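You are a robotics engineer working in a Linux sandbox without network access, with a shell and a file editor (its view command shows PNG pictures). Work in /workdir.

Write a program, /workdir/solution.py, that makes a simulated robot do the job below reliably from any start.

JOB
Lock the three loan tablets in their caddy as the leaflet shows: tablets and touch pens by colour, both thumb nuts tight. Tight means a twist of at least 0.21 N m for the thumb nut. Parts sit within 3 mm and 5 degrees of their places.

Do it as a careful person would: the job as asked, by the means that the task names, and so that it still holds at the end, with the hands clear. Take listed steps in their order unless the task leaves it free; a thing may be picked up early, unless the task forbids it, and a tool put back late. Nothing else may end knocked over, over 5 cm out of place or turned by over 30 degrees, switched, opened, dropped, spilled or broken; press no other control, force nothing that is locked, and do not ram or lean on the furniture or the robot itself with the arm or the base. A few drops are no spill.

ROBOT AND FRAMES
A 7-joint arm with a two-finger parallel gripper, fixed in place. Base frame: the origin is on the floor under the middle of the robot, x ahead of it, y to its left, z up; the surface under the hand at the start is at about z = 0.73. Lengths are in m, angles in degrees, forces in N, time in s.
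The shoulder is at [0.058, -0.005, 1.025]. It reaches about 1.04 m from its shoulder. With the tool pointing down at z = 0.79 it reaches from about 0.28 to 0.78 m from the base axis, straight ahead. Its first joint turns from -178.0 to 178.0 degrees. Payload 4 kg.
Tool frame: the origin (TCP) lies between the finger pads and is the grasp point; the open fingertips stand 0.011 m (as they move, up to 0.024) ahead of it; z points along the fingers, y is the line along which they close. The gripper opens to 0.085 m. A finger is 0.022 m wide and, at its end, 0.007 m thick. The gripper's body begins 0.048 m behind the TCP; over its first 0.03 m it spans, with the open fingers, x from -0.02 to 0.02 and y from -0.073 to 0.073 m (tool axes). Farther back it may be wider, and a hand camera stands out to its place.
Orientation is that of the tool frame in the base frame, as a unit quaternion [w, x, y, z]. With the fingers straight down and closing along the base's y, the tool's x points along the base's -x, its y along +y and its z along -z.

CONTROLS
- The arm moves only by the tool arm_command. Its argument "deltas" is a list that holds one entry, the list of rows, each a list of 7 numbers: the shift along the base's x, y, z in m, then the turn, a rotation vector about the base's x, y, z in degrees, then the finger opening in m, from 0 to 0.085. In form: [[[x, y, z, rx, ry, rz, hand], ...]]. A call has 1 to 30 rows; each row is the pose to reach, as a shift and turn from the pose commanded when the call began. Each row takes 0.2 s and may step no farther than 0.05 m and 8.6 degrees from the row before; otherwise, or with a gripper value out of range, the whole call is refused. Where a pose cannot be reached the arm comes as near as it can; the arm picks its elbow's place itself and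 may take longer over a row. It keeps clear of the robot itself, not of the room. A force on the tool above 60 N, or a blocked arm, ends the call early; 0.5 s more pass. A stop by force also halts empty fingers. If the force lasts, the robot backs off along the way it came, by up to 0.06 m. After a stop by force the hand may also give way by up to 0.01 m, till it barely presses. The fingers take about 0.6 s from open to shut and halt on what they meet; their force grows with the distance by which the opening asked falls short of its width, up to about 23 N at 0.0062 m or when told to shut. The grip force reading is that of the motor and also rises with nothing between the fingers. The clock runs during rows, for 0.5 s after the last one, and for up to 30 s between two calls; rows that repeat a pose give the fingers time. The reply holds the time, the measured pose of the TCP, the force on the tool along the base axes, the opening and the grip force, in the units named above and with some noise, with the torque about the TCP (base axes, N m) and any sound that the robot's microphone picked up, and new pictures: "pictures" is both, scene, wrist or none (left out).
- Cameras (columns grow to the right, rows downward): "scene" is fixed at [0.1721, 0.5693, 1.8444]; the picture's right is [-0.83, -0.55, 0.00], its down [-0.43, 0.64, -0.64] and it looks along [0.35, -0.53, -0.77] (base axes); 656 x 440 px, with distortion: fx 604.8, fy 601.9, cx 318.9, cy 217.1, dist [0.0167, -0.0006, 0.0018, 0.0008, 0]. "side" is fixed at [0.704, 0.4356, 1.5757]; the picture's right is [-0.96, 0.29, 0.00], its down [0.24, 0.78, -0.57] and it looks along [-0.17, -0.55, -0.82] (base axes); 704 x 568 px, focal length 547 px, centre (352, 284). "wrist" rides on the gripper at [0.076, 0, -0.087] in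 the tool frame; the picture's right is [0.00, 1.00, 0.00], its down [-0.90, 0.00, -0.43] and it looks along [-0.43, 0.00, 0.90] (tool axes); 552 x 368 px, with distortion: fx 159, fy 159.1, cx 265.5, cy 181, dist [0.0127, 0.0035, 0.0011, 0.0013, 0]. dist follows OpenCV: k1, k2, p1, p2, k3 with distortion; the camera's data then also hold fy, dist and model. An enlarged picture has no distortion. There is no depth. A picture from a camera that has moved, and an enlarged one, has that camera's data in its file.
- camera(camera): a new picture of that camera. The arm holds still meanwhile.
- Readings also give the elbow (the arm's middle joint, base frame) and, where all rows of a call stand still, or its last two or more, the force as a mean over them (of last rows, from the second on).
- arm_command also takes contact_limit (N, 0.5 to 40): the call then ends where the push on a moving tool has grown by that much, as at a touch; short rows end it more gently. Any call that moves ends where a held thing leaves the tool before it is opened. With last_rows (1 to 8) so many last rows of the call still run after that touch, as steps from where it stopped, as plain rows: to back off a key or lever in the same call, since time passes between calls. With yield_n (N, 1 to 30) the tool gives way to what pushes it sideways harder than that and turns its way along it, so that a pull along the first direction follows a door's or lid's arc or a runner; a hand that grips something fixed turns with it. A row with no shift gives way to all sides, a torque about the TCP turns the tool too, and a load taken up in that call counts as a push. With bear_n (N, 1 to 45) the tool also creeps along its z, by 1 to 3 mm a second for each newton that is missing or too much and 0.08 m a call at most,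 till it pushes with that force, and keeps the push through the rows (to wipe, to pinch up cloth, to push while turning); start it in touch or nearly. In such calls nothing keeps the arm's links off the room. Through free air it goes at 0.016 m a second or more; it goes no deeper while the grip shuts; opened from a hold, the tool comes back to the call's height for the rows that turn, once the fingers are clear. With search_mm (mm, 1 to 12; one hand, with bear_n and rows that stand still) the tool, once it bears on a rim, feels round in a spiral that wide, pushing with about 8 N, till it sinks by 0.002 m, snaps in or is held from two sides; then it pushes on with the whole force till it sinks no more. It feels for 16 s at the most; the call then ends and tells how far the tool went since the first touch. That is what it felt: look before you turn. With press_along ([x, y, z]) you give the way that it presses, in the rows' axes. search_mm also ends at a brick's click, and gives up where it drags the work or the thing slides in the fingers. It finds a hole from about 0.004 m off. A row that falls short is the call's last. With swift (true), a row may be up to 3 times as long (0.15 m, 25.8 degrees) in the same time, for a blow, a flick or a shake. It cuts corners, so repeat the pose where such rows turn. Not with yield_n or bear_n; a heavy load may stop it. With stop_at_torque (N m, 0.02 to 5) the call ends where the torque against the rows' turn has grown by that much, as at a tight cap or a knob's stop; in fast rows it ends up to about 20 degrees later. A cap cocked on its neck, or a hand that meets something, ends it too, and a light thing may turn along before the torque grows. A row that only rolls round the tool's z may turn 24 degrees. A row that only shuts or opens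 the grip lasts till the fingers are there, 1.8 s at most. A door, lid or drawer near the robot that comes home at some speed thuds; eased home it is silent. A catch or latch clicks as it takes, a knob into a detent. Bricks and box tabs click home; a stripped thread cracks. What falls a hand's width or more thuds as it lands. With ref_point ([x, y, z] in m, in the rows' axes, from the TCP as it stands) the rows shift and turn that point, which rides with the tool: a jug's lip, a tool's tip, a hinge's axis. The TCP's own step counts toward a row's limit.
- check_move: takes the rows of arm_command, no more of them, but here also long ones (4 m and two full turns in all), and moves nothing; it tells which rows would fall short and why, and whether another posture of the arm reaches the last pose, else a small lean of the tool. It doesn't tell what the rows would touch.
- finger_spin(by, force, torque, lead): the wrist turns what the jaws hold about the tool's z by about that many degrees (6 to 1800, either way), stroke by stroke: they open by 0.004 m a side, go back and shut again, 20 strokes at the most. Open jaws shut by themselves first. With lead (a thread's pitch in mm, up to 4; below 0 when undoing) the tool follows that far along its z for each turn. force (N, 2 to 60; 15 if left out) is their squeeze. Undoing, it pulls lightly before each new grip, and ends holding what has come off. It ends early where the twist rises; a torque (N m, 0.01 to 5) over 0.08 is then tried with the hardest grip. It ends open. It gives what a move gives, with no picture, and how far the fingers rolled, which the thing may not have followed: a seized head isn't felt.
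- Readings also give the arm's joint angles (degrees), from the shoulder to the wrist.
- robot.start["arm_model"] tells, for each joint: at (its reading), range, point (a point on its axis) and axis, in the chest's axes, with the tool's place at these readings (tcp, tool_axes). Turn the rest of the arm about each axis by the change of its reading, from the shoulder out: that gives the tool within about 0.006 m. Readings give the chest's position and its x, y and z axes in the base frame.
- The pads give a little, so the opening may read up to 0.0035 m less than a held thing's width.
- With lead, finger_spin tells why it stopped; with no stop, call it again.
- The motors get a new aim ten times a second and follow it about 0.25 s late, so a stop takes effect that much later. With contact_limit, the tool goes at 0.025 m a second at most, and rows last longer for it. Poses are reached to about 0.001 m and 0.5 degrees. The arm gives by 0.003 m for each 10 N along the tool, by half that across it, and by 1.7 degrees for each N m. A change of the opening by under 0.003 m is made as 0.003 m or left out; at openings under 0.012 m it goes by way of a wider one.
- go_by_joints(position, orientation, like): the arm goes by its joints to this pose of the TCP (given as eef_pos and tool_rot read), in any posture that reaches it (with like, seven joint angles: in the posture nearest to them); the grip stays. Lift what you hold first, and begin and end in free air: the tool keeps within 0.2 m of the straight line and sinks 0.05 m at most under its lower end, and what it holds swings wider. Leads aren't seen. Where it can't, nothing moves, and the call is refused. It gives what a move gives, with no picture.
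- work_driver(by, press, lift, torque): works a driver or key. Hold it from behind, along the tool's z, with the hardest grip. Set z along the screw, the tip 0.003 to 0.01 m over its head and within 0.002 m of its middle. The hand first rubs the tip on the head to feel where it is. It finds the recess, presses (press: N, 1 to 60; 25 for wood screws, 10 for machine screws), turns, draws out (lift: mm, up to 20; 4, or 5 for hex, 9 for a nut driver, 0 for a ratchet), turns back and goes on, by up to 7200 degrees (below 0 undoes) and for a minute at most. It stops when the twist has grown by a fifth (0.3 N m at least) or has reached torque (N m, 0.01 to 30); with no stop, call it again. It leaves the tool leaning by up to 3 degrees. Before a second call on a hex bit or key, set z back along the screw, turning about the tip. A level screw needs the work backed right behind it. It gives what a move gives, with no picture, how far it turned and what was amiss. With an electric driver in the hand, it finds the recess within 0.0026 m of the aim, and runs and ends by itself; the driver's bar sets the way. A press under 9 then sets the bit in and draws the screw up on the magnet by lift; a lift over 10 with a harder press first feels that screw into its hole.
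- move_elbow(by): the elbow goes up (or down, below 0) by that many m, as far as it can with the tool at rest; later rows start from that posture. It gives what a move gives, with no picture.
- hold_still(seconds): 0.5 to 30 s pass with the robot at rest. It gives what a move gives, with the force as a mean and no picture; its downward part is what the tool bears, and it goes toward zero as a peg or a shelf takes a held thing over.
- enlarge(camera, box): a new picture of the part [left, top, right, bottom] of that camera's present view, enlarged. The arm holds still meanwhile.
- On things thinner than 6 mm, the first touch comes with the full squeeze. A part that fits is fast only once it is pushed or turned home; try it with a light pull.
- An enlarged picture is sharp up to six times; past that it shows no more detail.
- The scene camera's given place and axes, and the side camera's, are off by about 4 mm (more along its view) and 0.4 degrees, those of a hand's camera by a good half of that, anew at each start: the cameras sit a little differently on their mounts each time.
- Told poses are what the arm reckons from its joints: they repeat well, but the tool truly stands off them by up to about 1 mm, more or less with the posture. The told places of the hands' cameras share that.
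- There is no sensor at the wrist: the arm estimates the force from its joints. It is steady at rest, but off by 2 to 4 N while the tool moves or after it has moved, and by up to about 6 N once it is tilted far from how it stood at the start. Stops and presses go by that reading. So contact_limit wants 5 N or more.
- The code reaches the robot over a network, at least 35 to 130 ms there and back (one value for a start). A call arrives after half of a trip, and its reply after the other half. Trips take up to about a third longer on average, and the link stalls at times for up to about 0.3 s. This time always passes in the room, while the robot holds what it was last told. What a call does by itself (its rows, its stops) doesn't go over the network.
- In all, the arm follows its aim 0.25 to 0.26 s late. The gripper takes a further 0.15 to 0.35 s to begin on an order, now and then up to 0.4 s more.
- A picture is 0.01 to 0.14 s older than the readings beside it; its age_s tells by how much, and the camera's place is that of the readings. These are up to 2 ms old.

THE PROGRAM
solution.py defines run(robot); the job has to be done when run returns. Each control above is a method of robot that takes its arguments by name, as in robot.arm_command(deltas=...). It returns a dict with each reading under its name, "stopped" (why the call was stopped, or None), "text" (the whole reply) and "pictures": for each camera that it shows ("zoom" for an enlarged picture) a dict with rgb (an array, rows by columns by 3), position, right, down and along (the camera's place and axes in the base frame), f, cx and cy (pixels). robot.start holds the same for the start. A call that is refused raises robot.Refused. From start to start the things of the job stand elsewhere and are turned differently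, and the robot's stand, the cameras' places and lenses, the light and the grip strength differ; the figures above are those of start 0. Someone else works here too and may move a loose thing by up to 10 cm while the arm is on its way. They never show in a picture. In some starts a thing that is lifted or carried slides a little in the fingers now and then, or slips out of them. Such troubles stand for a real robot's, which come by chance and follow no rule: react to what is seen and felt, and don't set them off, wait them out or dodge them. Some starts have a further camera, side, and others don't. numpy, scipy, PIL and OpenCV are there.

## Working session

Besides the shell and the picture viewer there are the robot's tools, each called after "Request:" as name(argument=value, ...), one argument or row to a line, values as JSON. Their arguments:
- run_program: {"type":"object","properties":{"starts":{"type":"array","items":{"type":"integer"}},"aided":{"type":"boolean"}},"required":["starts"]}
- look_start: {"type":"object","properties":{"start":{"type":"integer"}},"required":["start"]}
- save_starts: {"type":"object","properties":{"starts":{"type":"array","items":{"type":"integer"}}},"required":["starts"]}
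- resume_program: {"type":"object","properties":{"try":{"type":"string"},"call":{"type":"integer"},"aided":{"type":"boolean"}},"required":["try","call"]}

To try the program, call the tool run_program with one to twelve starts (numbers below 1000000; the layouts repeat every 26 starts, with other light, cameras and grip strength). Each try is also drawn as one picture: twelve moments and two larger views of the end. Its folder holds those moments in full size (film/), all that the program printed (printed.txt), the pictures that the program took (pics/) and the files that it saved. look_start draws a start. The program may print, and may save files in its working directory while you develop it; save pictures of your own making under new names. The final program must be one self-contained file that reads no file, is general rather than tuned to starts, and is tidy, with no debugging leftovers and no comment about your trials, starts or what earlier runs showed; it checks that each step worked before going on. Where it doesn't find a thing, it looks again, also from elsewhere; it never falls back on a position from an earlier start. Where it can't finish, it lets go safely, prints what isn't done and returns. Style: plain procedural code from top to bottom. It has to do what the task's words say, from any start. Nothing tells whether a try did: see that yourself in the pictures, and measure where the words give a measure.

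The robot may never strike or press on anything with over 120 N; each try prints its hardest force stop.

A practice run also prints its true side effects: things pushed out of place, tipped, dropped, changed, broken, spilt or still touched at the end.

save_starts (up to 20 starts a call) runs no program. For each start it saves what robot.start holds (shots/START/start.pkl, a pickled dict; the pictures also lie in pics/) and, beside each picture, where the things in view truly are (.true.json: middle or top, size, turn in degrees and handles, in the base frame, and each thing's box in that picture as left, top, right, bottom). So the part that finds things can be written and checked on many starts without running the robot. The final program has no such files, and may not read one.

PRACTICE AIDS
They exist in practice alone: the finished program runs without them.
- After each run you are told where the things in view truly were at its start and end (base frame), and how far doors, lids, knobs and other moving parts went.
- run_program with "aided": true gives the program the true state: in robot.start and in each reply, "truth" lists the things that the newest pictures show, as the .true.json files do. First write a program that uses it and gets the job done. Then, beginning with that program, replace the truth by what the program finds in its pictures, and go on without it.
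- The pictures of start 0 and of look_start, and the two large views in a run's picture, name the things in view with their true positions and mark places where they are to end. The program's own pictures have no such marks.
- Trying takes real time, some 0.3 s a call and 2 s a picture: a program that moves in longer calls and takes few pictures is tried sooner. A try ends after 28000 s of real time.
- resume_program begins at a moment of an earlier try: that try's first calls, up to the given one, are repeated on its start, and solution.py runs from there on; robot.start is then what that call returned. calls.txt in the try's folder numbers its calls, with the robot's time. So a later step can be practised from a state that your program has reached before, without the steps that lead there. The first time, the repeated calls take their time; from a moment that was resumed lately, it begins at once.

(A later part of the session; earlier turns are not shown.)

View /workdir/pics/t.png

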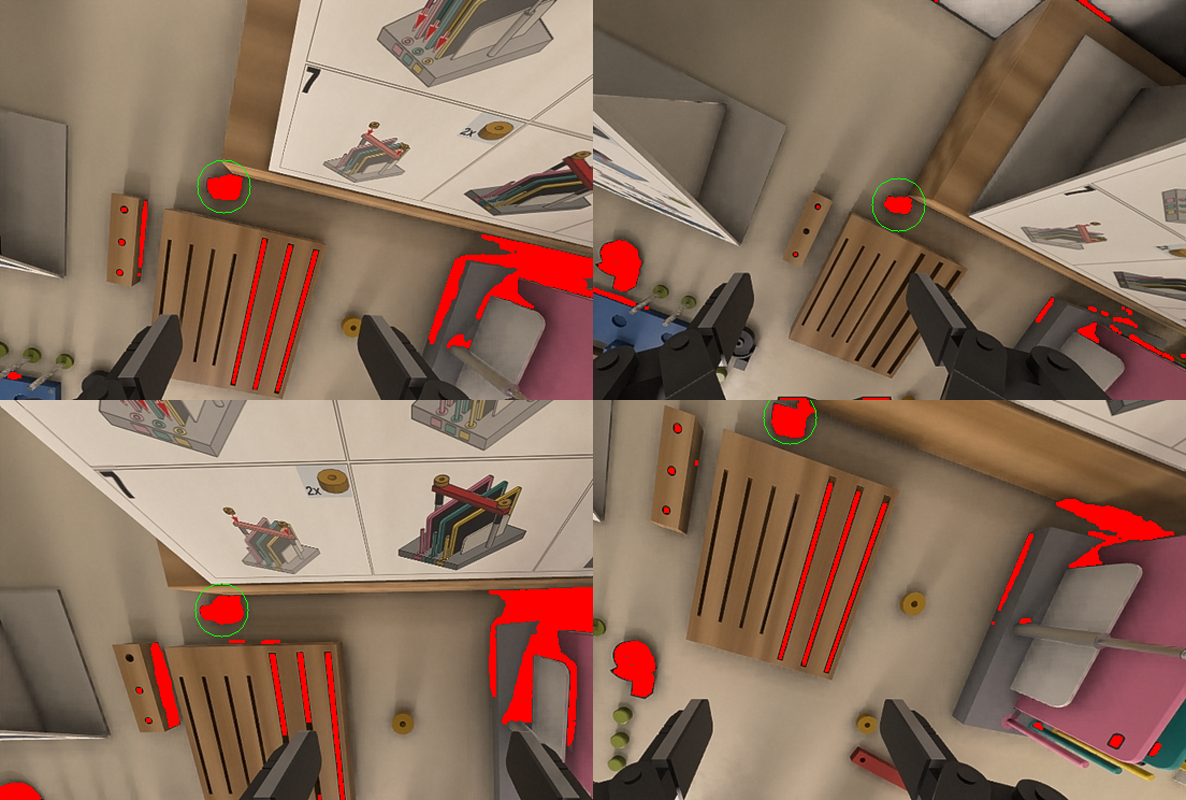

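```bash
cd /workdir && wc -l src/*.py && cat src/f_stray.py && cat tA.py && cat tstray.py
```

```text
   181 src/a_head.py
   102 src/b_solids.py
   251 src/c_vision.py
    92 src/d_models.py
   200 src/e_motion.py
   268 src/f_find.py
   250 src/f_stray.py
   365 src/g_steps.py
   241 src/g_tumbled.py
   166 src/h_run.py
  2116 total
# ------------------------------------------------------------------------ finding a part that fell

def tone_of(part):
    return part.colour or part.kind.tone


def hull_points(kind):
    """The corners of the convex body of a part, as far as it has the part's colour."""
    length, width, height = kind.size
    if kind in ROUND:
        feet = [(0, 0.018), (NUT_HUB, width)] if kind is NUT else [(PEN_TIP * (kind is PEN), width)]
        return np.vstack([circle(0, 0, z, diameter, "dark")[:, :3] for z, diameter in [*feet, (height, width)]])
    if kind is BAR:
        return corners(np.eye(4), kind.size)
    foot = kind.corner if kind is TABLET else 0.003
    return np.array([(end * (length / 2 - bend + bend * np.cos(angle)), y, z + up * bend * (np.sin(angle) - 1))
                     for end, y, angle in product((-1, 1), (-width / 2, width / 2), np.linspace(0, np.pi / 2, 7))
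                     for z, up, bend in ((height, 1, kind.corner), (0, -1, foot))])


def silhouette(part, camera):
    """The outline of a part in any pose, for a camera at this place in the part's frame."""
    points = hull_points(part.kind)
    rays = unit(points - camera)
    flat = rays @ np.linalg.svd(rays.mean(0)[None])[2][1:].T
    ring = cv2.convexHull(flat.astype(np.float32), returnPoints=False).ravel()
    ring = np.append(ring, ring[0])
    way = np.append(0, np.cumsum(norm(np.diff(flat[ring], axis=0), axis=1)))
    stations = np.linspace(0, way[-1], 160, endpoint=False)
    places = np.array([np.interp(stations, way, column) for column in points[ring].T]).T
    along = np.diff(points[ring], axis=0)[np.searchsorted(way, stations, "right") - 1]
    out = np.cross(along, places - camera)
    out *= np.sign(((places - points.mean(0)) * out).sum(1))[:, None]
    return np.hstack([places, unit(along), unit(out), np.tile(TONES[tone_of(part)], (len(places), 1))])


def likeness_to(part, view):
    """For each pixel, how much its colour speaks for a part (above nought) or against it."""
    red, green, blue = np.log(view.light + 0.002).transpose(2, 0, 1)
    if part.kind is DIVIDER:        # cooler than the table, not much darker, and grey
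        table = green > np.median(green)
        cool = cv2.GaussianBlur(blue - red, (0, 0), 1.5)
        return np.minimum.reduce([(cool - np.median(cool[table]) - 0.14) / 0.2,
                                  (green - np.median(green[table]) + 0.9) / 0.4,
                                  (0.35 - abs(red - green - 0.1)) / 0.2])
    if part.kind is SLEEVE:
        return (np.median(green) - np.maximum(red, blue) - 1.2) / 0.6
    return colour_maps(view)[tone_of(part)] - 0.5


def depth_map(view, solids):
    """For each pixel, the depth at which it meets the first of some solids, or FAR."""
    height, width = view.light.shape[:2]
    columns, rows = np.arange(1.5, width, 4), np.arange(1.5, height, 4)
    pixels = np.array([(column, row, 1) for row in rows for column in columns])
    depths = first_hit(view, apply(view.tool @ world.eye, pixels @ inv(view.lens).T), solids)
    depths = np.minimum(depths, FAR).reshape(len(rows), -1).astype(np.float32)
    return cv2.resize(cv2.erode(depths, np.ones((3, 3))), (width, height), interpolation=cv2.INTER_NEAREST)


def evidence(view, part):
    """For each pixel, how much it speaks for or against a part, and from what depth on known things hide it.

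    Known parts of the same colour, the leaflets and the gripper speak neither way."""
    tall = [(frame, low, high) for frame, low, high in blockers(view, part)
            if apply(frame, np.atleast_2d(high))[:, 2].max() > TABLE + 0.04]
    alike = [block(place_of(other), other.kind.size) for other in world.parts
             if other is not part and place_of(other) is not None and tone_of(other) == tone_of(part)]
    gain = np.clip(likeness_to(part, view), -0.5, 0.5).astype(np.float32, order="C")
    gain[depth_map(view, [*alike, *furniture()[3:], tall[-1]]) < FAR] = 0
    if part.kind is TABLET:         # its screen shows as a dark field in a coloured frame
        borders, _ = cv2.findContours((gain > 0.1).astype(np.uint8), cv2.RETR_EXTERNAL, cv2.CHAIN_APPROX_SIMPLE)
        for border in borders:
            cv2.fillConvexPoly(gain, cv2.convexHull(border), 0.5)
    return np.dstack([gain, depth_map(view, tall)])


def cover(part, views, proofs, centres, turns):
    """For many poses of a part's middle at once: how much evidence its body covers in the views."""
    length, width, height = part.kind.size
    size = np.array([length, width, height - PEN_TIP * (part.kind is PEN)])
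    counts = np.maximum(1, np.round(size / np.prod(size) ** (1 / 3) * 3.6)).astype(int)
    inside = np.array(list(product(*[(np.arange(count) + 0.5) / count - 0.5 for count in counts]))) * size
    points = (centres[:, None] + inside @ turns.transpose(0, 2, 1)).reshape(-1, 3)
    total = 0
    for view, proof in zip(views, proofs):
        columns, rows = project(view, points).astype(np.float32).T.reshape(2, len(centres), -1)
        rays = unit(centres - seen_from(view, np.eye(4)))
        area = abs(np.einsum("ni,nij->nj", rays, turns)) @ (1 / size) * size.min()
        gains, depths = cv2.remap(proof, columns, rows, cv2.INTER_LINEAR).transpose(2, 0, 1)
        seen = apply(inv(view.tool @ world.eye), points)[:, 2].reshape(depths.shape) < depths
        total = total + area * (gains * seen).mean(1)
    return total / len(views)


def guess_pose(part, views, proofs, view, pixel):
    """The pose of a part's middle that best explains a patch of colour round a pixel, by random search."""
    random, count = np.random.default_rng(0), 600
    camera = view.tool @ world.eye
    ray = camera[:3, :3] @ inv(view.lens) @ [*pixel, 1]
    centres = camera[:3, 3] + np.outer((world.table + random.uniform(0, 0.09, count) - camera[2, 3]) / ray[2], ray)
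    turns = Rotation.random(count, random).as_matrix()
    for scatter in np.geomspace(1, 0.04, 24):
        best = np.argsort(-cover(part, views, proofs, centres, turns))[:count // 10]
        centres, turns = np.repeat(centres[best], 10, 0), np.repeat(turns[best], 10, 0)
        steps = scatter * random.normal(size=(count, 6)) * (np.arange(count) % 10 > 0)[:, None]
        centres = centres + steps[:, :3] * 0.08 * max(part.kind.size)
        turns = Rotation.from_rotvec(steps[:, 3:] * 0.3).as_matrix() @ turns
        centres[:, 2] = np.maximum(centres[:, 2], world.table + abs(turns[:, 2]) @ part.kind.size / 2 - 0.006)
    frame = pose(*centres[0])
    frame[:3, :3] = turns[0]
    return frame


def fit_stray(part, views, frame, reach=0.02):
    """Moves a pose until the part's silhouette lies on the edges of all the views."""
    middle = pose(z=part.kind.size[2] / 2)
    spread = (0.005, 0.005, 0.005, 5, 5, 0 if part.kind in ROUND else 5)

    def moved(change):
        return frame @ middle @ nudge(change) @ inv(middle)

    def misfits(change):
        return np.concatenate([misfit(found, moved(change)) for found in edges])

    for scope in np.minimum(reach, (0.018, 0.01) * (part.kind is TABLET) + (0.006, 0.004, 0.002, 0.001)):
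        outlines = [silhouette(part, seen_from(view, frame)) for view in views]
        visible = [outline[in_sight(view, apply(frame, outline[:, :3]), blockers(view, part))]
                   for view, outline in zip(views, outlines)]
        edges = [find_edges(view, outline, frame, scope) for view, outline in zip(views, visible) if len(outline)]
        if not edges:
            return Record(pose=frame, share=0.0, support=0.0)
        frame = moved(solve(misfits, spread, scope))
    count = sum(count_fitting(found, frame) for found in edges)
    return Record(pose=frame, share=count / sum(map(len, visible)), support=count / sum(map(len, outlines)))


def tip_darkness(views, frame):
    """How dark the place is at which a pen in this pose has its tip."""
    tip = apply(frame, [(0, 0, 0.006), (0, 0, 0.009)])
    return np.mean([sample(view, colour_maps(view)["dark"], tip) for view in views])


def spot_stray(part, views):
    """Fits of a part in any pose to patches of its colour and size that are not accounted for, best first."""
    proofs = [evidence(view, part) for view in views]
    to_foot = pose(z=-(part.kind.size[2] + PEN_TIP * (part.kind is PEN)) / 2)
    fits = []
    for view, proof in zip(views, proofs):
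        patches = cv2.morphologyEx((proof[..., 0] > 0.1).astype(np.uint8), cv2.MORPH_OPEN, np.ones((3, 3)))
        _, _, stats, pixels = cv2.connectedComponentsWithStats(patches)
        area = np.prod(np.sort(part.kind.size)[1:] * view.lens[0, 0] / 0.32)
        for index in np.argsort(abs(np.log(stats[1:, cv2.CC_STAT_AREA] / area)))[:3] + 1:
            middle = guess_pose(part, views, proofs, view, pixels[index])
            both = [fit_stray(part, views, middle @ pose(roll=roll) @ to_foot) for roll in (0, 180)]
            if part.kind is PEN:
                fits.append(max(both, key=lambda found: tip_darkness(views, found.pose)))
            else:
                fits.append(best_fit(both))
    return ranked(fits)


def views_about(points, aside):
    """Views of some points from above and from three sides."""
    views = []
    for x, y in ((0, 0), (0, aside), (0, -aside), (-aside, 0)):
        with suppress(Setback):
            look_at(points.mean(0) + world.rack[:3, :3] @ [x, y, 0])
            views.append(take_view(points, 0.015))
    return views


def settle(kind, frame):
    """Takes out of a fitted pose what cannot be seen or cannot be.

    That is a round part's roll, which of two like ends is the top, and a slight lean on a flat face."""
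    middle, axis = middle_of(kind, frame), frame[:3, 2]
    if kind is BAR and abs(axis[2]) > 0.99:
        return pose(*middle[:2], ground(middle), heading(frame))
    if kind in (SLEEVE, NUT) and abs(axis[2]) > 0.8:
        hub_up = kind is NUT and apply(frame, (0, 0, NUT_WHEEL))[2] < ground(middle) + kind.size[2] / 2
        return pose(*middle[:2], ground(middle) + hub_up * kind.size[2], roll=hub_up * 180)
    if kind not in ROUND:
        return frame
    if axis[2] < -0.5 or kind is SLEEVE and axis @ (SHOULDER - middle) < 0:
        axis = -axis
    return pose(*middle, azimuth(axis), np.degrees(np.arccos(axis[2]))) @ pose(z=-kind.size[2] / 2)


def right_way_round(part, views, frame):
    """The true one of the four poses in which a tablet has the same shape.

    Its ends point as they did before, and its top is up or, if it lies flat, its coloured back is on the y side."""
    middle, before = frame @ pose(z=TABLET.size[2] / 2), part.pose if part.fell is None else part.fell
    middle = middle @ pose(yaw=180 * (middle[:3, 0] @ before[:3, 0] < 0))
    points = apply(middle, list(product((-0.07, 0, 0.07), (0,), (-0.04, 0, 0.04))))
    back = sum(sample(view, likeness_to(part, view), points) @ in_sight(view, points, blockers(view, part))
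               * seen_from(view, middle)[1] for view in views)
    right = middle[2, 2] > 0 if abs(middle[2, 2]) > 0.7 else back > 0
    return middle @ pose(roll=0 if right else 180) @ pose(z=-TABLET.size[2] / 2)


def inspect_stray(part, frame):
    """The pose of a part that leans or lies near a pose, from close views, or None if it is not there."""
    views = views_about(corners(frame, part.kind.size), 0.12)
    found = fit_stray(part, views, fit_stray(part, views, settle(part.kind, frame)).pose, 0.002)
    if found.share < 0.55 or found.support < 0.3:
        return None
    return right_way_round(part, views, found.pose) if part.kind is TABLET else settle(part.kind, found.pose)


def search_stray(part, places):
    """Looks round some places for a part in any pose."""
    for place in places:
        views = views_about(corners(pose(*place[:2], world.table), (0.33, 0.33, 0.1)), 0.17)
        for rough in spot_stray(part, views)[:2]:
            found = inspect_stray(part, rough.pose) if rough.support > 0.18 else None
            if found is not None:
                return found
    return None


def locate(part):
    """Makes sure where a part is: where it was last seen, in its seat, standing anywhere or fallen over."""
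    last, found = part.pose, None
    if last is not None and not part.seated:
        found = inspect_place(part, last) if upright(last) else inspect_stray(part, last)
    if last is not None and found is None:
        found = inspect_seat(part)
    if found is None and part.kind in LOOSE:
        views = chain(world.views[::-1], survey(world.rack[:3, 3])) if last is None else views_round(last[:3, 3])
        found = search(part, views)
    if found is not None and part.fell is not None and upright(found):
        closer = inspect_stray(part, found)     # only views from aside tell whether it leans or has turned over
        if closer is None and part.kind in PLATES:
            closer = search_stray(part, [found[:3, 3]])
        if closer is not None and not (part.seated and upright(closer)):
            found, part.seated = closer, False
    if found is None:
        origin = apply(world.rack, (-0.05, 0.15, 0)) if last is None else last[:3, 3]
        middle = origin if part.fell is None else part.fell[:3, 3]
        around = [middle + 0.22 * direction(bearing(middle) + angle) for angle in (180, 90, 270, 135, 225)]
        found = search_stray(part, [middle, origin, world.base[:3, 3], *around])
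    if found is None:
        raise DeadEnd("it was not found")
    part.pose = found
    if upright(found) and norm((found - world.base @ part.seat)[:3, 3]) < 0.004:
        part.seated = True


from lv import *
L = logged('runs/090_start326')
ims = []
for n in (112, 124):
    V = [restore(L[k]) for k in range(n, n + 4)]; part = world.parts[11]
    for v in V:
        e = evidence(v, part); g = e[..., 0]
        patches = cv2.morphologyEx((g > 0.1).astype(np.uint8), cv2.MORPH_OPEN, np.ones((3, 3)))
        _, lab, stats, px = cv2.connectedComponentsWithStats(patches)
        area = np.prod(np.sort(part.kind.size)[1:] * v.lens[0, 0] / 0.32)
        u, w = project(v, np.array([[0.761, 0.212, 0.738]]))[0].astype(int)
        order = list(np.argsort(abs(np.log(stats[1:, 4] / area))) + 1)
        k = lab[w, u]
        print(n, 'like %.2f gain %.2f' % (likeness_to(part, v)[w, u], g[w, u]), 'patches', len(order), 'rank', order.index(k) if k else None, 'area', stats[k, 4], 'want %.0f' % area, 'med %.2f' % np.median(np.log(v.light[..., 1] + .002)), 'px', np.log(v.light[w, u] + .002).round(2).tolist())
        im = v.rgb[:, :, ::-1].copy(); im[patches > 0] = (0, 0, 255); cv2.circle(im, (int(u), int(w)), 25, (0, 255, 0), 1); ims.append(im)
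tile(ims[:4], 'pics/t.png', 2, 400)
from lv import *
import re
from multiprocessing import Pool
def cases(pattern):
    for d in sorted(glob.glob(pattern)):
        for l in open(d+'/printed.txt'):
            m=re.match(r'DROP .* (\d+) h .* views (\d+) .* at \[([^\]]*)\] yaw \S+ tilt (\d+)',l)
            if m: yield d,int(m.group(1)),int(m.group(2)),np.array([float(x) for x in m.group(3).split()])/1000,int(m.group(4))
def one(c):
    d,idx,n,at,tilt=c; L=logged(d); V=[restore(L[k]) for k in range(n,n+4)]; part=world.parts[idx]; t=time.time()
    F=spot_stray(part,V); at=apply(world.rack,at); at[2]+=0
    out='%s %s tilt %d:'%(d[5:],part.kind.name,tilt)
    for f in F[:1]+[f for f in F if norm(f.pose[:3,3]-F[0].pose[:3,3])>.12][:1]:
        out+=' | %s tilt %.0f sh %.2f su %.2f'%(np.round((apply(f.pose,(0,0,part.kind.size[2]/2))-at)*1000,1),np.degrees(np.arccos(f.pose[2,2])),f.share,f.support)
    if len(sys.argv)>2:
        ims=[]
        for v in V:
            g=evidence(v,part)[...,0]; im=cv2.resize((v.rgb[:,:,::-1]*(0.5+g[:,:,None]*.9)).astype(np.uint8),None,fx=2,fy=2)
            if F: draw(v,silhouette(part,seen_from(v,F[0].pose)),F[0].pose,blockers(v,part),im=im)
            ims.append(im)
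        return out,ims
    return out+' %.0fs'%(time.time()-t),[]
if __name__=='__main__':
    C=list(cases('runs/%s*'%sys.argv[1]))
    if len(sys.argv)>2: C=[c for c in C if '%s:%d'%(c[0].split('start')[1],c[1]) in sys.argv[2].split(',')]
    ims=[]
    with Pool(2) as P:
        for o,i in P.imap(one,C): print(o,flush=True); ims+=i
    if ims: tile(ims,'pics/t.png',4,300)
```

```bash
cd /workdir && cat src/a_head.py src/e_motion.py
```

```text
"""Locks the three loan tablets in their caddy, in the leaflet's order.

Dividers, tablets, touch pens, sleeves, lock bar, thumb nuts: each part is found with the hand
camera, gripped in a way that keeps the hand clear of its neighbours, lowered into its place by
feel and checked in a picture.  Lengths are in metres, angles in degrees, poses are 4 x 4 matrices.
"""
from contextlib import suppress
from functools import lru_cache
from itertools import chain, pairwise, product
from types import SimpleNamespace as Record

import cv2
import numpy as np
from numpy.linalg import inv, norm
from scipy.optimize import least_squares
from scipy.spatial.transform import Rotation

# The robot.
SHOULDER = np.array([0.06, 0.0, 1.025])
UPPER_ARM, FOREARM, HAND = 0.4208, 0.3143, 0.3095
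FINGERTIP = 0.0232                      # how far the nearly shut fingers end ahead of the TCP
PAD = 0.011                             # half the width of a finger
WIDE = 0.085
# A finger's outline: distance back from its tip, thickness, half width.
FINGER = np.array([[0.000, 0.007, 0.011], [0.010, 0.008, 0.011], [0.013, 0.013, 0.012],
                   [0.034, 0.015, 0.0135], [0.039, 0.023, 0.0195], [0.050, 0.031, 0.0195],
                   [0.088, 0.061, 0.0195], [0.104, 0.061, 0.0195]])

# The table and the caddy.  The caddy's frame lies in the middle of its slots, on its top face,
# with x along the slots, away from the pen holes.
TABLE = 0.730
BASE_HEIGHT = 0.026
SLOT_DEPTH = 0.020
COLOUR_ROWS = {"pink": 0.04, "teal": 0.0, "yellow": -0.04}
DIVIDER_ROWS = (-0.06, 0.06, -0.02, 0.02)
PEN_HOLES = -0.128
POST_ROWS = (-0.088, 0.088)
POST_SHOULDER, POST_TOP = 0.084, 0.143
PITCH, THREAD = 0.00125, 0.007          # a nut goes down this far in one turn, and in all
FIRM_GRIP = 30.0                        # pads that squeeze with this force (N) slip round a nut only at 0.3 N m
CLEAR = TABLE + BASE_HEIGHT + POST_TOP + 0.022      # whatever is above this height passes over everything

# The rack.  Its frame lies on the table under the middle tablet, with y towards the dividers.
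RACK_FLOOR, RACK_TOP = 0.004, 0.0273
RACK_NEAR, RACK_LEFT = -0.1165, 0.1565  # its end towards the robot and its side towards the pens
RACK_TABLETS = (0.0325, 0.0, -0.0325)
RACK_DIVIDERS = (0.1457, 0.1187, 0.0917, 0.0647)
RACK_PENS = ((0.025, 0.2045), (0.065, 0.2045), (0.105, 0.2045))
KIT_RADIUS = 0.55                       # what lies farther from the rack belongs to other kits
DRAW_OUT = 0.035                        # a part that has risen this far is out of its slot

# The kinds of parts.  A part's frame lies in the middle of its underside.
#   size, corner      its length, width and height, and the radius of a plate's upper corners
#   tone              its colour, if all of the kind have the same
#   opening           the finger opening to take it with
#   turns             the turns at which it can be gripped
#   depths, offsets   how deep and how far off its middle it may be gripped, best first
#   leans             how far the jaws may lean across it
#   leeway            how far off its middle a fallen plate may be gripped
#   entry             how far it goes down after meeting its slot or post
#   slack             how much of that way may be left, as it may have slid in the fingers
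#   shifts            the shifts along the pads with which it is tried, for the same reason
ANY_TURN = tuple(range(0, 360, 15))
DIVIDER = Record(name="divider", size=(0.160, 0.004, 0.085), corner=0.013, tone="pale", opening=0.012, turns=(0, 180),
                 depths=(0.026, 0.021, 0.015, 0.009), offsets=(0, -0.006, -0.012, -0.018),
                 leans=(0, -7, 7, -14, 14, -18, 18), leeway=0.066,
                 entry=SLOT_DEPTH, slack=0.003, shifts=(0, 0, 0, 0.002, -0.002))
TABLET = Record(name="tablet", size=(0.213, 0.007, 0.138), corner=0.008, opening=0.016, turns=(0, 180),
                depths=(0.030, 0.024, 0.018, 0.012), offsets=(0,), leans=(0, -7, 7, -14, 14), leeway=0.024,
                entry=SLOT_DEPTH, slack=0.003, shifts=DIVIDER.shifts)
PEN = Record(name="touch pen", size=(0.009, 0.009, 0.110), opening=0.017, turns=ANY_TURN,
             depths=(0.028, 0.020, 0.014, 0.010), offsets=(0, -0.004), leans=(0,),
             entry=SLOT_DEPTH, slack=0.015, shifts=(0, 0.002, -0.002, 0.004, -0.004, 0.006, -0.006, 0.008, -0.008))
SLEEVE = Record(name="sleeve", size=(0.018, 0.018, 0.036), tone="dark", opening=0.028, turns=ANY_TURN,
                depths=(0.022, 0.015, 0.010), offsets=(0, -0.004, -0.008), leans=(0,),
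                entry=0.059, slack=0.018, shifts=(0, 0.002, -0.002))
BAR = Record(name="lock bar", size=(0.204, 0.024, 0.012), tone="red", opening=0.034, turns=(0, 180),
             depths=(0.0095,), offsets=(0, -0.01, 0.01, -0.02, 0.02, -0.03, 0.03), leans=(0, -4, 4, -8, 8),
             entry=0.023, slack=0.0075, shifts=(0,))
NUT = Record(name="thumb nut", size=(0.030, 0.030, 0.014), tone="yellow", opening=0.040, turns=ANY_TURN,
             depths=(0.0115,), offsets=(0,), leans=(0,),
             entry=0.011, slack=0.0015, shifts=(0,))
PLATES = (DIVIDER, TABLET)
ROUND = (PEN, SLEEVE, NUT)
LOOSE = (SLEEVE, BAR, NUT)              # these lie about on the table; the others stand in the rack
PEN_TIP = 0.0135                        # the length of a pen's dark cone
NUT_HUB, NUT_WHEEL = 0.004, 0.009       # the height of the hub under a nut's wheel, and that of the wheel's middle

# Weights on the logarithms of red, green and blue whose sum is higher inside an edge than outside it.
# Those of the colours add up to nought, so that shadows make no edge.
TONES = {"dark": (-0.33, -0.34, -0.33), "light": (0.33, 0.34, 0.33), "pink": (0.5, -1.0, 0.5),
         "teal": (-1.0, 0.6, 0.4), "yellow": (0.3, 0.7, -1.0), "red": (1.0, -0.7, -0.3),
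         "wood": (1.0, 0.0, -1.0), "grey": (-1.0, 0.0, 1.0), "pale": (-0.8, 0.2, 1.2)}
RIDGE = 0.19                            # the least by which a plate's top edge stands out in its tone
FAR = 9.0                               # a depth beyond everything in the room

# What the program knows about the robot and the room; begin() fills it.
#   tool, gap, force    the tool's pose, the finger opening and the grip force as last read
#   aim, opening        the pose and the opening as last ordered
#   eye, views          the hand camera's pose on the tool, and the views that it took from high up
#   table, rack, base   the table's height and the poses of the rack and of the caddy
#   parts               the parts of the job, see list_parts()
#   held, grip, hold    the part in the hand, the grip chosen for it and the tool's pose in the part's frame
#   tried               the poses that were tried in vain since the fingers last got hold of a part
world = Record()


class Setback(Exception):
    """A step did not work out; the message says what was seen or felt."""


class DeadEnd(Setback):
    """A part was not found anywhere, or no way to get at it."""


# ------------------------------------------------------------------------------------------- poses

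def pose(x=0.0, y=0.0, z=0.0, yaw=0.0, pitch=0.0, roll=0.0):
    angles = np.radians([yaw, pitch, roll])
    (sy, sp, sr), (cy, cp, cr) = np.sin(angles).tolist(), np.cos(angles).tolist()
    return np.array([[cy * cp, cy * sp * sr - sy * cr, cy * sp * cr + sy * sr, x],
                     [sy * cp, sy * sp * sr + cy * cr, sy * sp * cr - cy * sr, y],
                     [-sp, cp * sr, cp * cr, z],
                     [0, 0, 0, 1]])


def apply(frame, points):
    return np.asarray(points) @ frame[:3, :3].T + frame[:3, 3]


def shifted(frame, shift):
    moved = frame.copy()
    moved[:3, 3] += shift
    return moved


def raised(frame, height):
    return shifted(frame, [0, 0, height])


def wrap(angle):
    return (angle + 180) % 360 - 180


def heading(frame):
    """The turn of a frame about the vertical; for the tool, the side on which its camera is."""
    side = frame[:2, 1] * np.sign(frame[2, 2])
    return np.degrees(np.arctan2(-side[0], side[1]))


def upright(frame):
    return frame[2, 2] > np.cos(np.radians(4))


def unit(vectors):
    return vectors / norm(vectors, axis=-1, keepdims=True)


def azimuth(vector):
    return np.degrees(np.arctan2(vector[1], vector[0]))


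def bearing(point):
    """The direction of a point as seen from the shoulder."""
    return azimuth(point[:2] - SHOULDER[:2])


def radius(point):
    """The level distance of a point from the shoulder."""
    return norm(point[:2] - SHOULDER[:2])


def direction(angle):
    return np.array([np.cos(np.radians(angle)), np.sin(np.radians(angle)), 0.0])


def tool_down(yaw, tilt=0.0, lean=0.0):
    """The tool pointing down, tilted to point towards its camera's side and leaned across its jaws."""
    return pose(yaw=yaw, roll=lean) @ pose(pitch=-tilt, roll=180)


# ------------------------------------------------------------------------------------------ moving

def posture(tool):
    """The joint angles for a pose of the tool with the elbow on top, or None if it is out of easy reach."""
    wrist = apply(tool, (0, 0, -HAND))
    span = norm(wrist - SHOULDER)
    if not 0.275 < span < 0.725 or radius(tool[:3, 3]) < 0.13:
        return None
    rise = np.arcsin((wrist[2] - SHOULDER[2]) / span)
    shoulder = 90 - np.degrees(rise + np.arccos((UPPER_ARM ** 2 + span ** 2 - FOREARM ** 2) / (2 * UPPER_ARM * span)))
    elbow = np.degrees(np.arccos((span ** 2 - UPPER_ARM ** 2 - FOREARM ** 2) / (2 * UPPER_ARM * FOREARM)))
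    hand = pose(yaw=bearing(wrist), pitch=shoulder + elbow).T @ tool
    swivel, bend, roll = np.degrees([np.arctan2(-hand[1, 2], hand[0, 2]), np.arccos(hand[2, 2]),
                                     np.arctan2(hand[2, 1], hand[2, 0])])
    if abs(swivel) > 90:
        swivel, bend, roll = wrap(swivel + 180), -bend, wrap(roll + 180)
    if not -50 < bend < 110 or abs(roll) > 170:
        return None
    return [bearing(wrist), shoulder, 0.0, elbow, swivel, bend, roll]


def body(kind=None, hold=None):
    """Points of the gripper and of a part in it, by default the one that it holds, in the tool's frame."""
    if kind is None and world.held is None:
        return gripper_points(world.opening)
    if kind is None:
        kind, hold = world.held.kind, world.hold
    return np.vstack([gripper_points(kind.opening), corners(inv(hold), kind.size)])


def headroom(tool):
    """How far the gripper and what it holds have to rise from a pose to pass over everything."""
    return CLEAR - apply(tool, body())[:, 2].min()


def lifted(tool, points):
    """The pose raised until the points pass over everything, leaned towards the robot if its reach asks for it."""
    placed_points = apply(tool, points)
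    foot = placed_points[placed_points[:, 2] < placed_points[:, 2].min() + 0.001].mean(0)
    pivot = pose(*foot, bearing(foot))
    for lean in range(0, 31, 3):
        leaned = pivot @ pose(pitch=-lean) @ inv(pivot) @ tool
        leaned = raised(leaned, max(0, CLEAR - apply(leaned, points)[:, 2].min()))
        if posture(leaned) is not None:
            return leaned
    return raised(tool, max(0, CLEAR - foot[2]))


def room(tool):
    """How far, up to 0.02, the gripper keeps from the furniture in a pose; below nought if out of reach."""
    return -1.0 if posture(tool) is None else min(0.02, clearance(apply(tool, body()), furniture()))


def note(reply):
    """Keeps the readings of a reply."""
    world.tool = pose(*reply["eef_pos"])
    world.tool[:3, :3] = Rotation.from_quat(np.roll(reply["tool_rot"], -1)).as_matrix()
    world.gap, world.force = reply["finger_gap"], reply["finger_force"]
    return reply


def turn_between(start, end):
    """The rotation vector that turns one pose into another."""
    return Rotation.from_matrix(end[:3, :3] @ start[:3, :3].T).as_rotvec(degrees=True)


def blend(start, end, share):
    """The pose at some share of the straight way between two others."""
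    frame = shifted(start, share * (end - start)[:3, 3])
    frame[:3, :3] = Rotation.from_rotvec(share * turn_between(start, end), degrees=True).as_matrix() @ start[:3, :3]
    return frame


def send(poses, bound=False, **options):
    """One call of the arm through these poses; tells why it was stopped, if it was.

    Half of a small miss is made up for in the next call, unless the tool is bound by something."""
    rows = [[*(frame - world.aim)[:3, 3], *turn_between(world.aim, frame), world.opening] for frame in poses]
    reply = note(world.robot.arm_command(deltas=[np.array(rows).tolist()], **options))
    bound = bound or world.held is not None and world.held.seated
    astray = reply["stopped"] or "bear_n" in options or not bound and norm((world.tool - poses[-1])[:3, 3]) > 0.005
    world.aim = world.tool if astray else blend(poses[-1], world.tool, 0 if bound else 0.5)
    return reply["stopped"]


def glide(path, step, **options):
    """Takes the tool along a path, given as a function from 0 to 1, starting and ending softly."""
    samples = [path(share) for share in np.linspace(0, 1, 13)]
    rows = 1.6 * 12 * max(max(norm((end - start)[:3, 3]) / step, norm(turn_between(start, end)) / 7.5)
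                          for start, end in pairwise(samples))
    calls = int(rows / 28) + 1
    shares = (1 - np.cos(np.linspace(0, np.pi, int(rows / calls) + 3)[1:])) / 2
    for call in range(calls):
        stopped = send([path((call + share) / calls) for share in (*shares, 1)], **options)
        if stopped:
            return stopped
    return None


def arc(start, end, inward=0.0):
    """The path between two poses round the robot, with the wrist turning the way that it can."""
    ends = [np.array([bearing(frame[:3, 3]), radius(frame[:3, 3]), frame[2, 3],
                      wrap(heading(frame) - bearing(frame[:3, 3]))]) for frame in (start, end)]
    attitudes = [pose(yaw=-heading(frame)) @ shifted(frame, -frame[:3, 3]) for frame in (start, end)]

    def path(share):
        angle, distance, height, turn = ends[0] + share * (ends[1] - ends[0])
        place = SHOULDER + (distance - inward * np.sin(np.pi * share)) * direction(angle)
        return pose(*place[:2], height, angle + turn) @ blend(*attitudes, share)

    return path


def move(target, step=0.03, inward=0.0, **options):
    """Moves through free air."""
    for bulge in (inward, 0.0):
        stopped = glide(arc(world.aim, target, bulge), step, **options)
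        if stopped:
            raise Setback(f"the arm was stopped on its way ({stopped})")
        if norm((world.tool - target)[:3, 3]) < 0.002 and norm(turn_between(world.tool, target)) < 1.5:
            return
    if norm((world.tool - target)[:3, 3]) > 0.005 or norm(turn_between(world.tool, target)) > 3:
        raise Setback("the arm fell short of its pose")


def best_leg(start, end):
    """The arc between two poses that bulges as gives it most room, and the least room on it."""
    legs = []
    for inward in (0, 0.04, 0.08, -0.04, 0.14, -0.1):
        path = arc(start, end, inward)
        legs.append(Record(end=end, inward=inward, room=min(room(path(share)) for share in np.linspace(0.1, 0.9, 9))))
    return max(legs, key=lambda leg: leg.room)


def travel(target):
    """Goes up, across above everything and down to a pose; upright on the way, if only that is in reach."""
    start, end = lifted(world.aim, body()), lifted(target, body())
    legs = [best_leg(start, end)]
    if legs[0].room < 0:
        between = [lifted(pose(*frame[:3, 3]) @ tool_down(heading(frame)), body()) for frame in (start, end)]
        detour = [best_leg(*pair) for pair in pairwise([start, *between, end])]
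        legs = detour if min(leg.room for leg in detour) > legs[0].room else legs
    if start[2, 3] > world.aim[2, 3] + 0.002:
        move(start)
    for leg in legs:
        move(leg.end, inward=leg.inward)
    if end[2, 3] > target[2, 3] + 0.0005:
        move(target, 0.02)


def set_fingers(opening):
    world.opening = opening
    return send([world.aim] * 3)


def high_pose(angle, distance, tilt):
    """A pose high over the table, in some direction from the shoulder."""
    return pose(*(SHOULDER + distance * direction(angle))[:2], 1.17) @ tool_down(angle, tilt)


def straighten_arm():
    """Brings the empty hand high up, with the elbow on top and the wrist in the middle of its range."""
    with suppress(Setback):
        move(raised(world.aim, max(0, min(1.1 - world.aim[2, 3], headroom(world.aim) + 0.06))))
    for limit, distance in ((60, 0.42), (40, 0.46), (20, 0.38)):
        target = high_pose(np.clip(bearing(world.tool[:3, 3]), -limit, limit), distance, 10)
        orientation = np.roll(Rotation.from_matrix(target[:3, :3]).as_quat(), 1)
        try:
            note(world.robot.go_by_joints(position=target[:3, 3].tolist(), orientation=orientation.tolist(),
                                          like=posture(target)))
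            world.aim = world.tool
            return
        except world.robot.Refused:
            with suppress(Setback):
                travel(target)


def look_at(point, yaw=None, tilt=10, height=1.06):
    """Takes the camera as nearly over a point as the arm can."""
    angle = bearing(point)
    turn = 0 if yaw is None else wrap(2 * (yaw - angle)) / 2
    if world.held is None:
        world.opening, tilts = WIDE, (tilt, -10, 0, 20, 30, 40)
    else:
        tilts = (np.degrees(np.arcsin(world.hold[2, 0])),)

    def cost(choice):
        back, slope, share = choice
        return 900 * abs(back) + abs(slope - tilt) - share * abs(turn)

    backs = (0, 0.03, 0.06, 0.1, 0.15, 0.2, -0.04, -0.08, -0.14)
    for back, slope, share in sorted(product(backs, tilts, (1, 0.5, 0)), key=cost):
        camera = pose(*(point - back * direction(angle))[:2], height)
        tool = camera @ tool_down(angle + share * turn, slope) @ pose(*-CAMERA_MOUNT[:3, 3])
        tool = raised(tool, max(0, headroom(tool)))
        if room(tool) >= 0.02:
            return travel(tool)
    raise Setback("the camera cannot be brought over the place")
```

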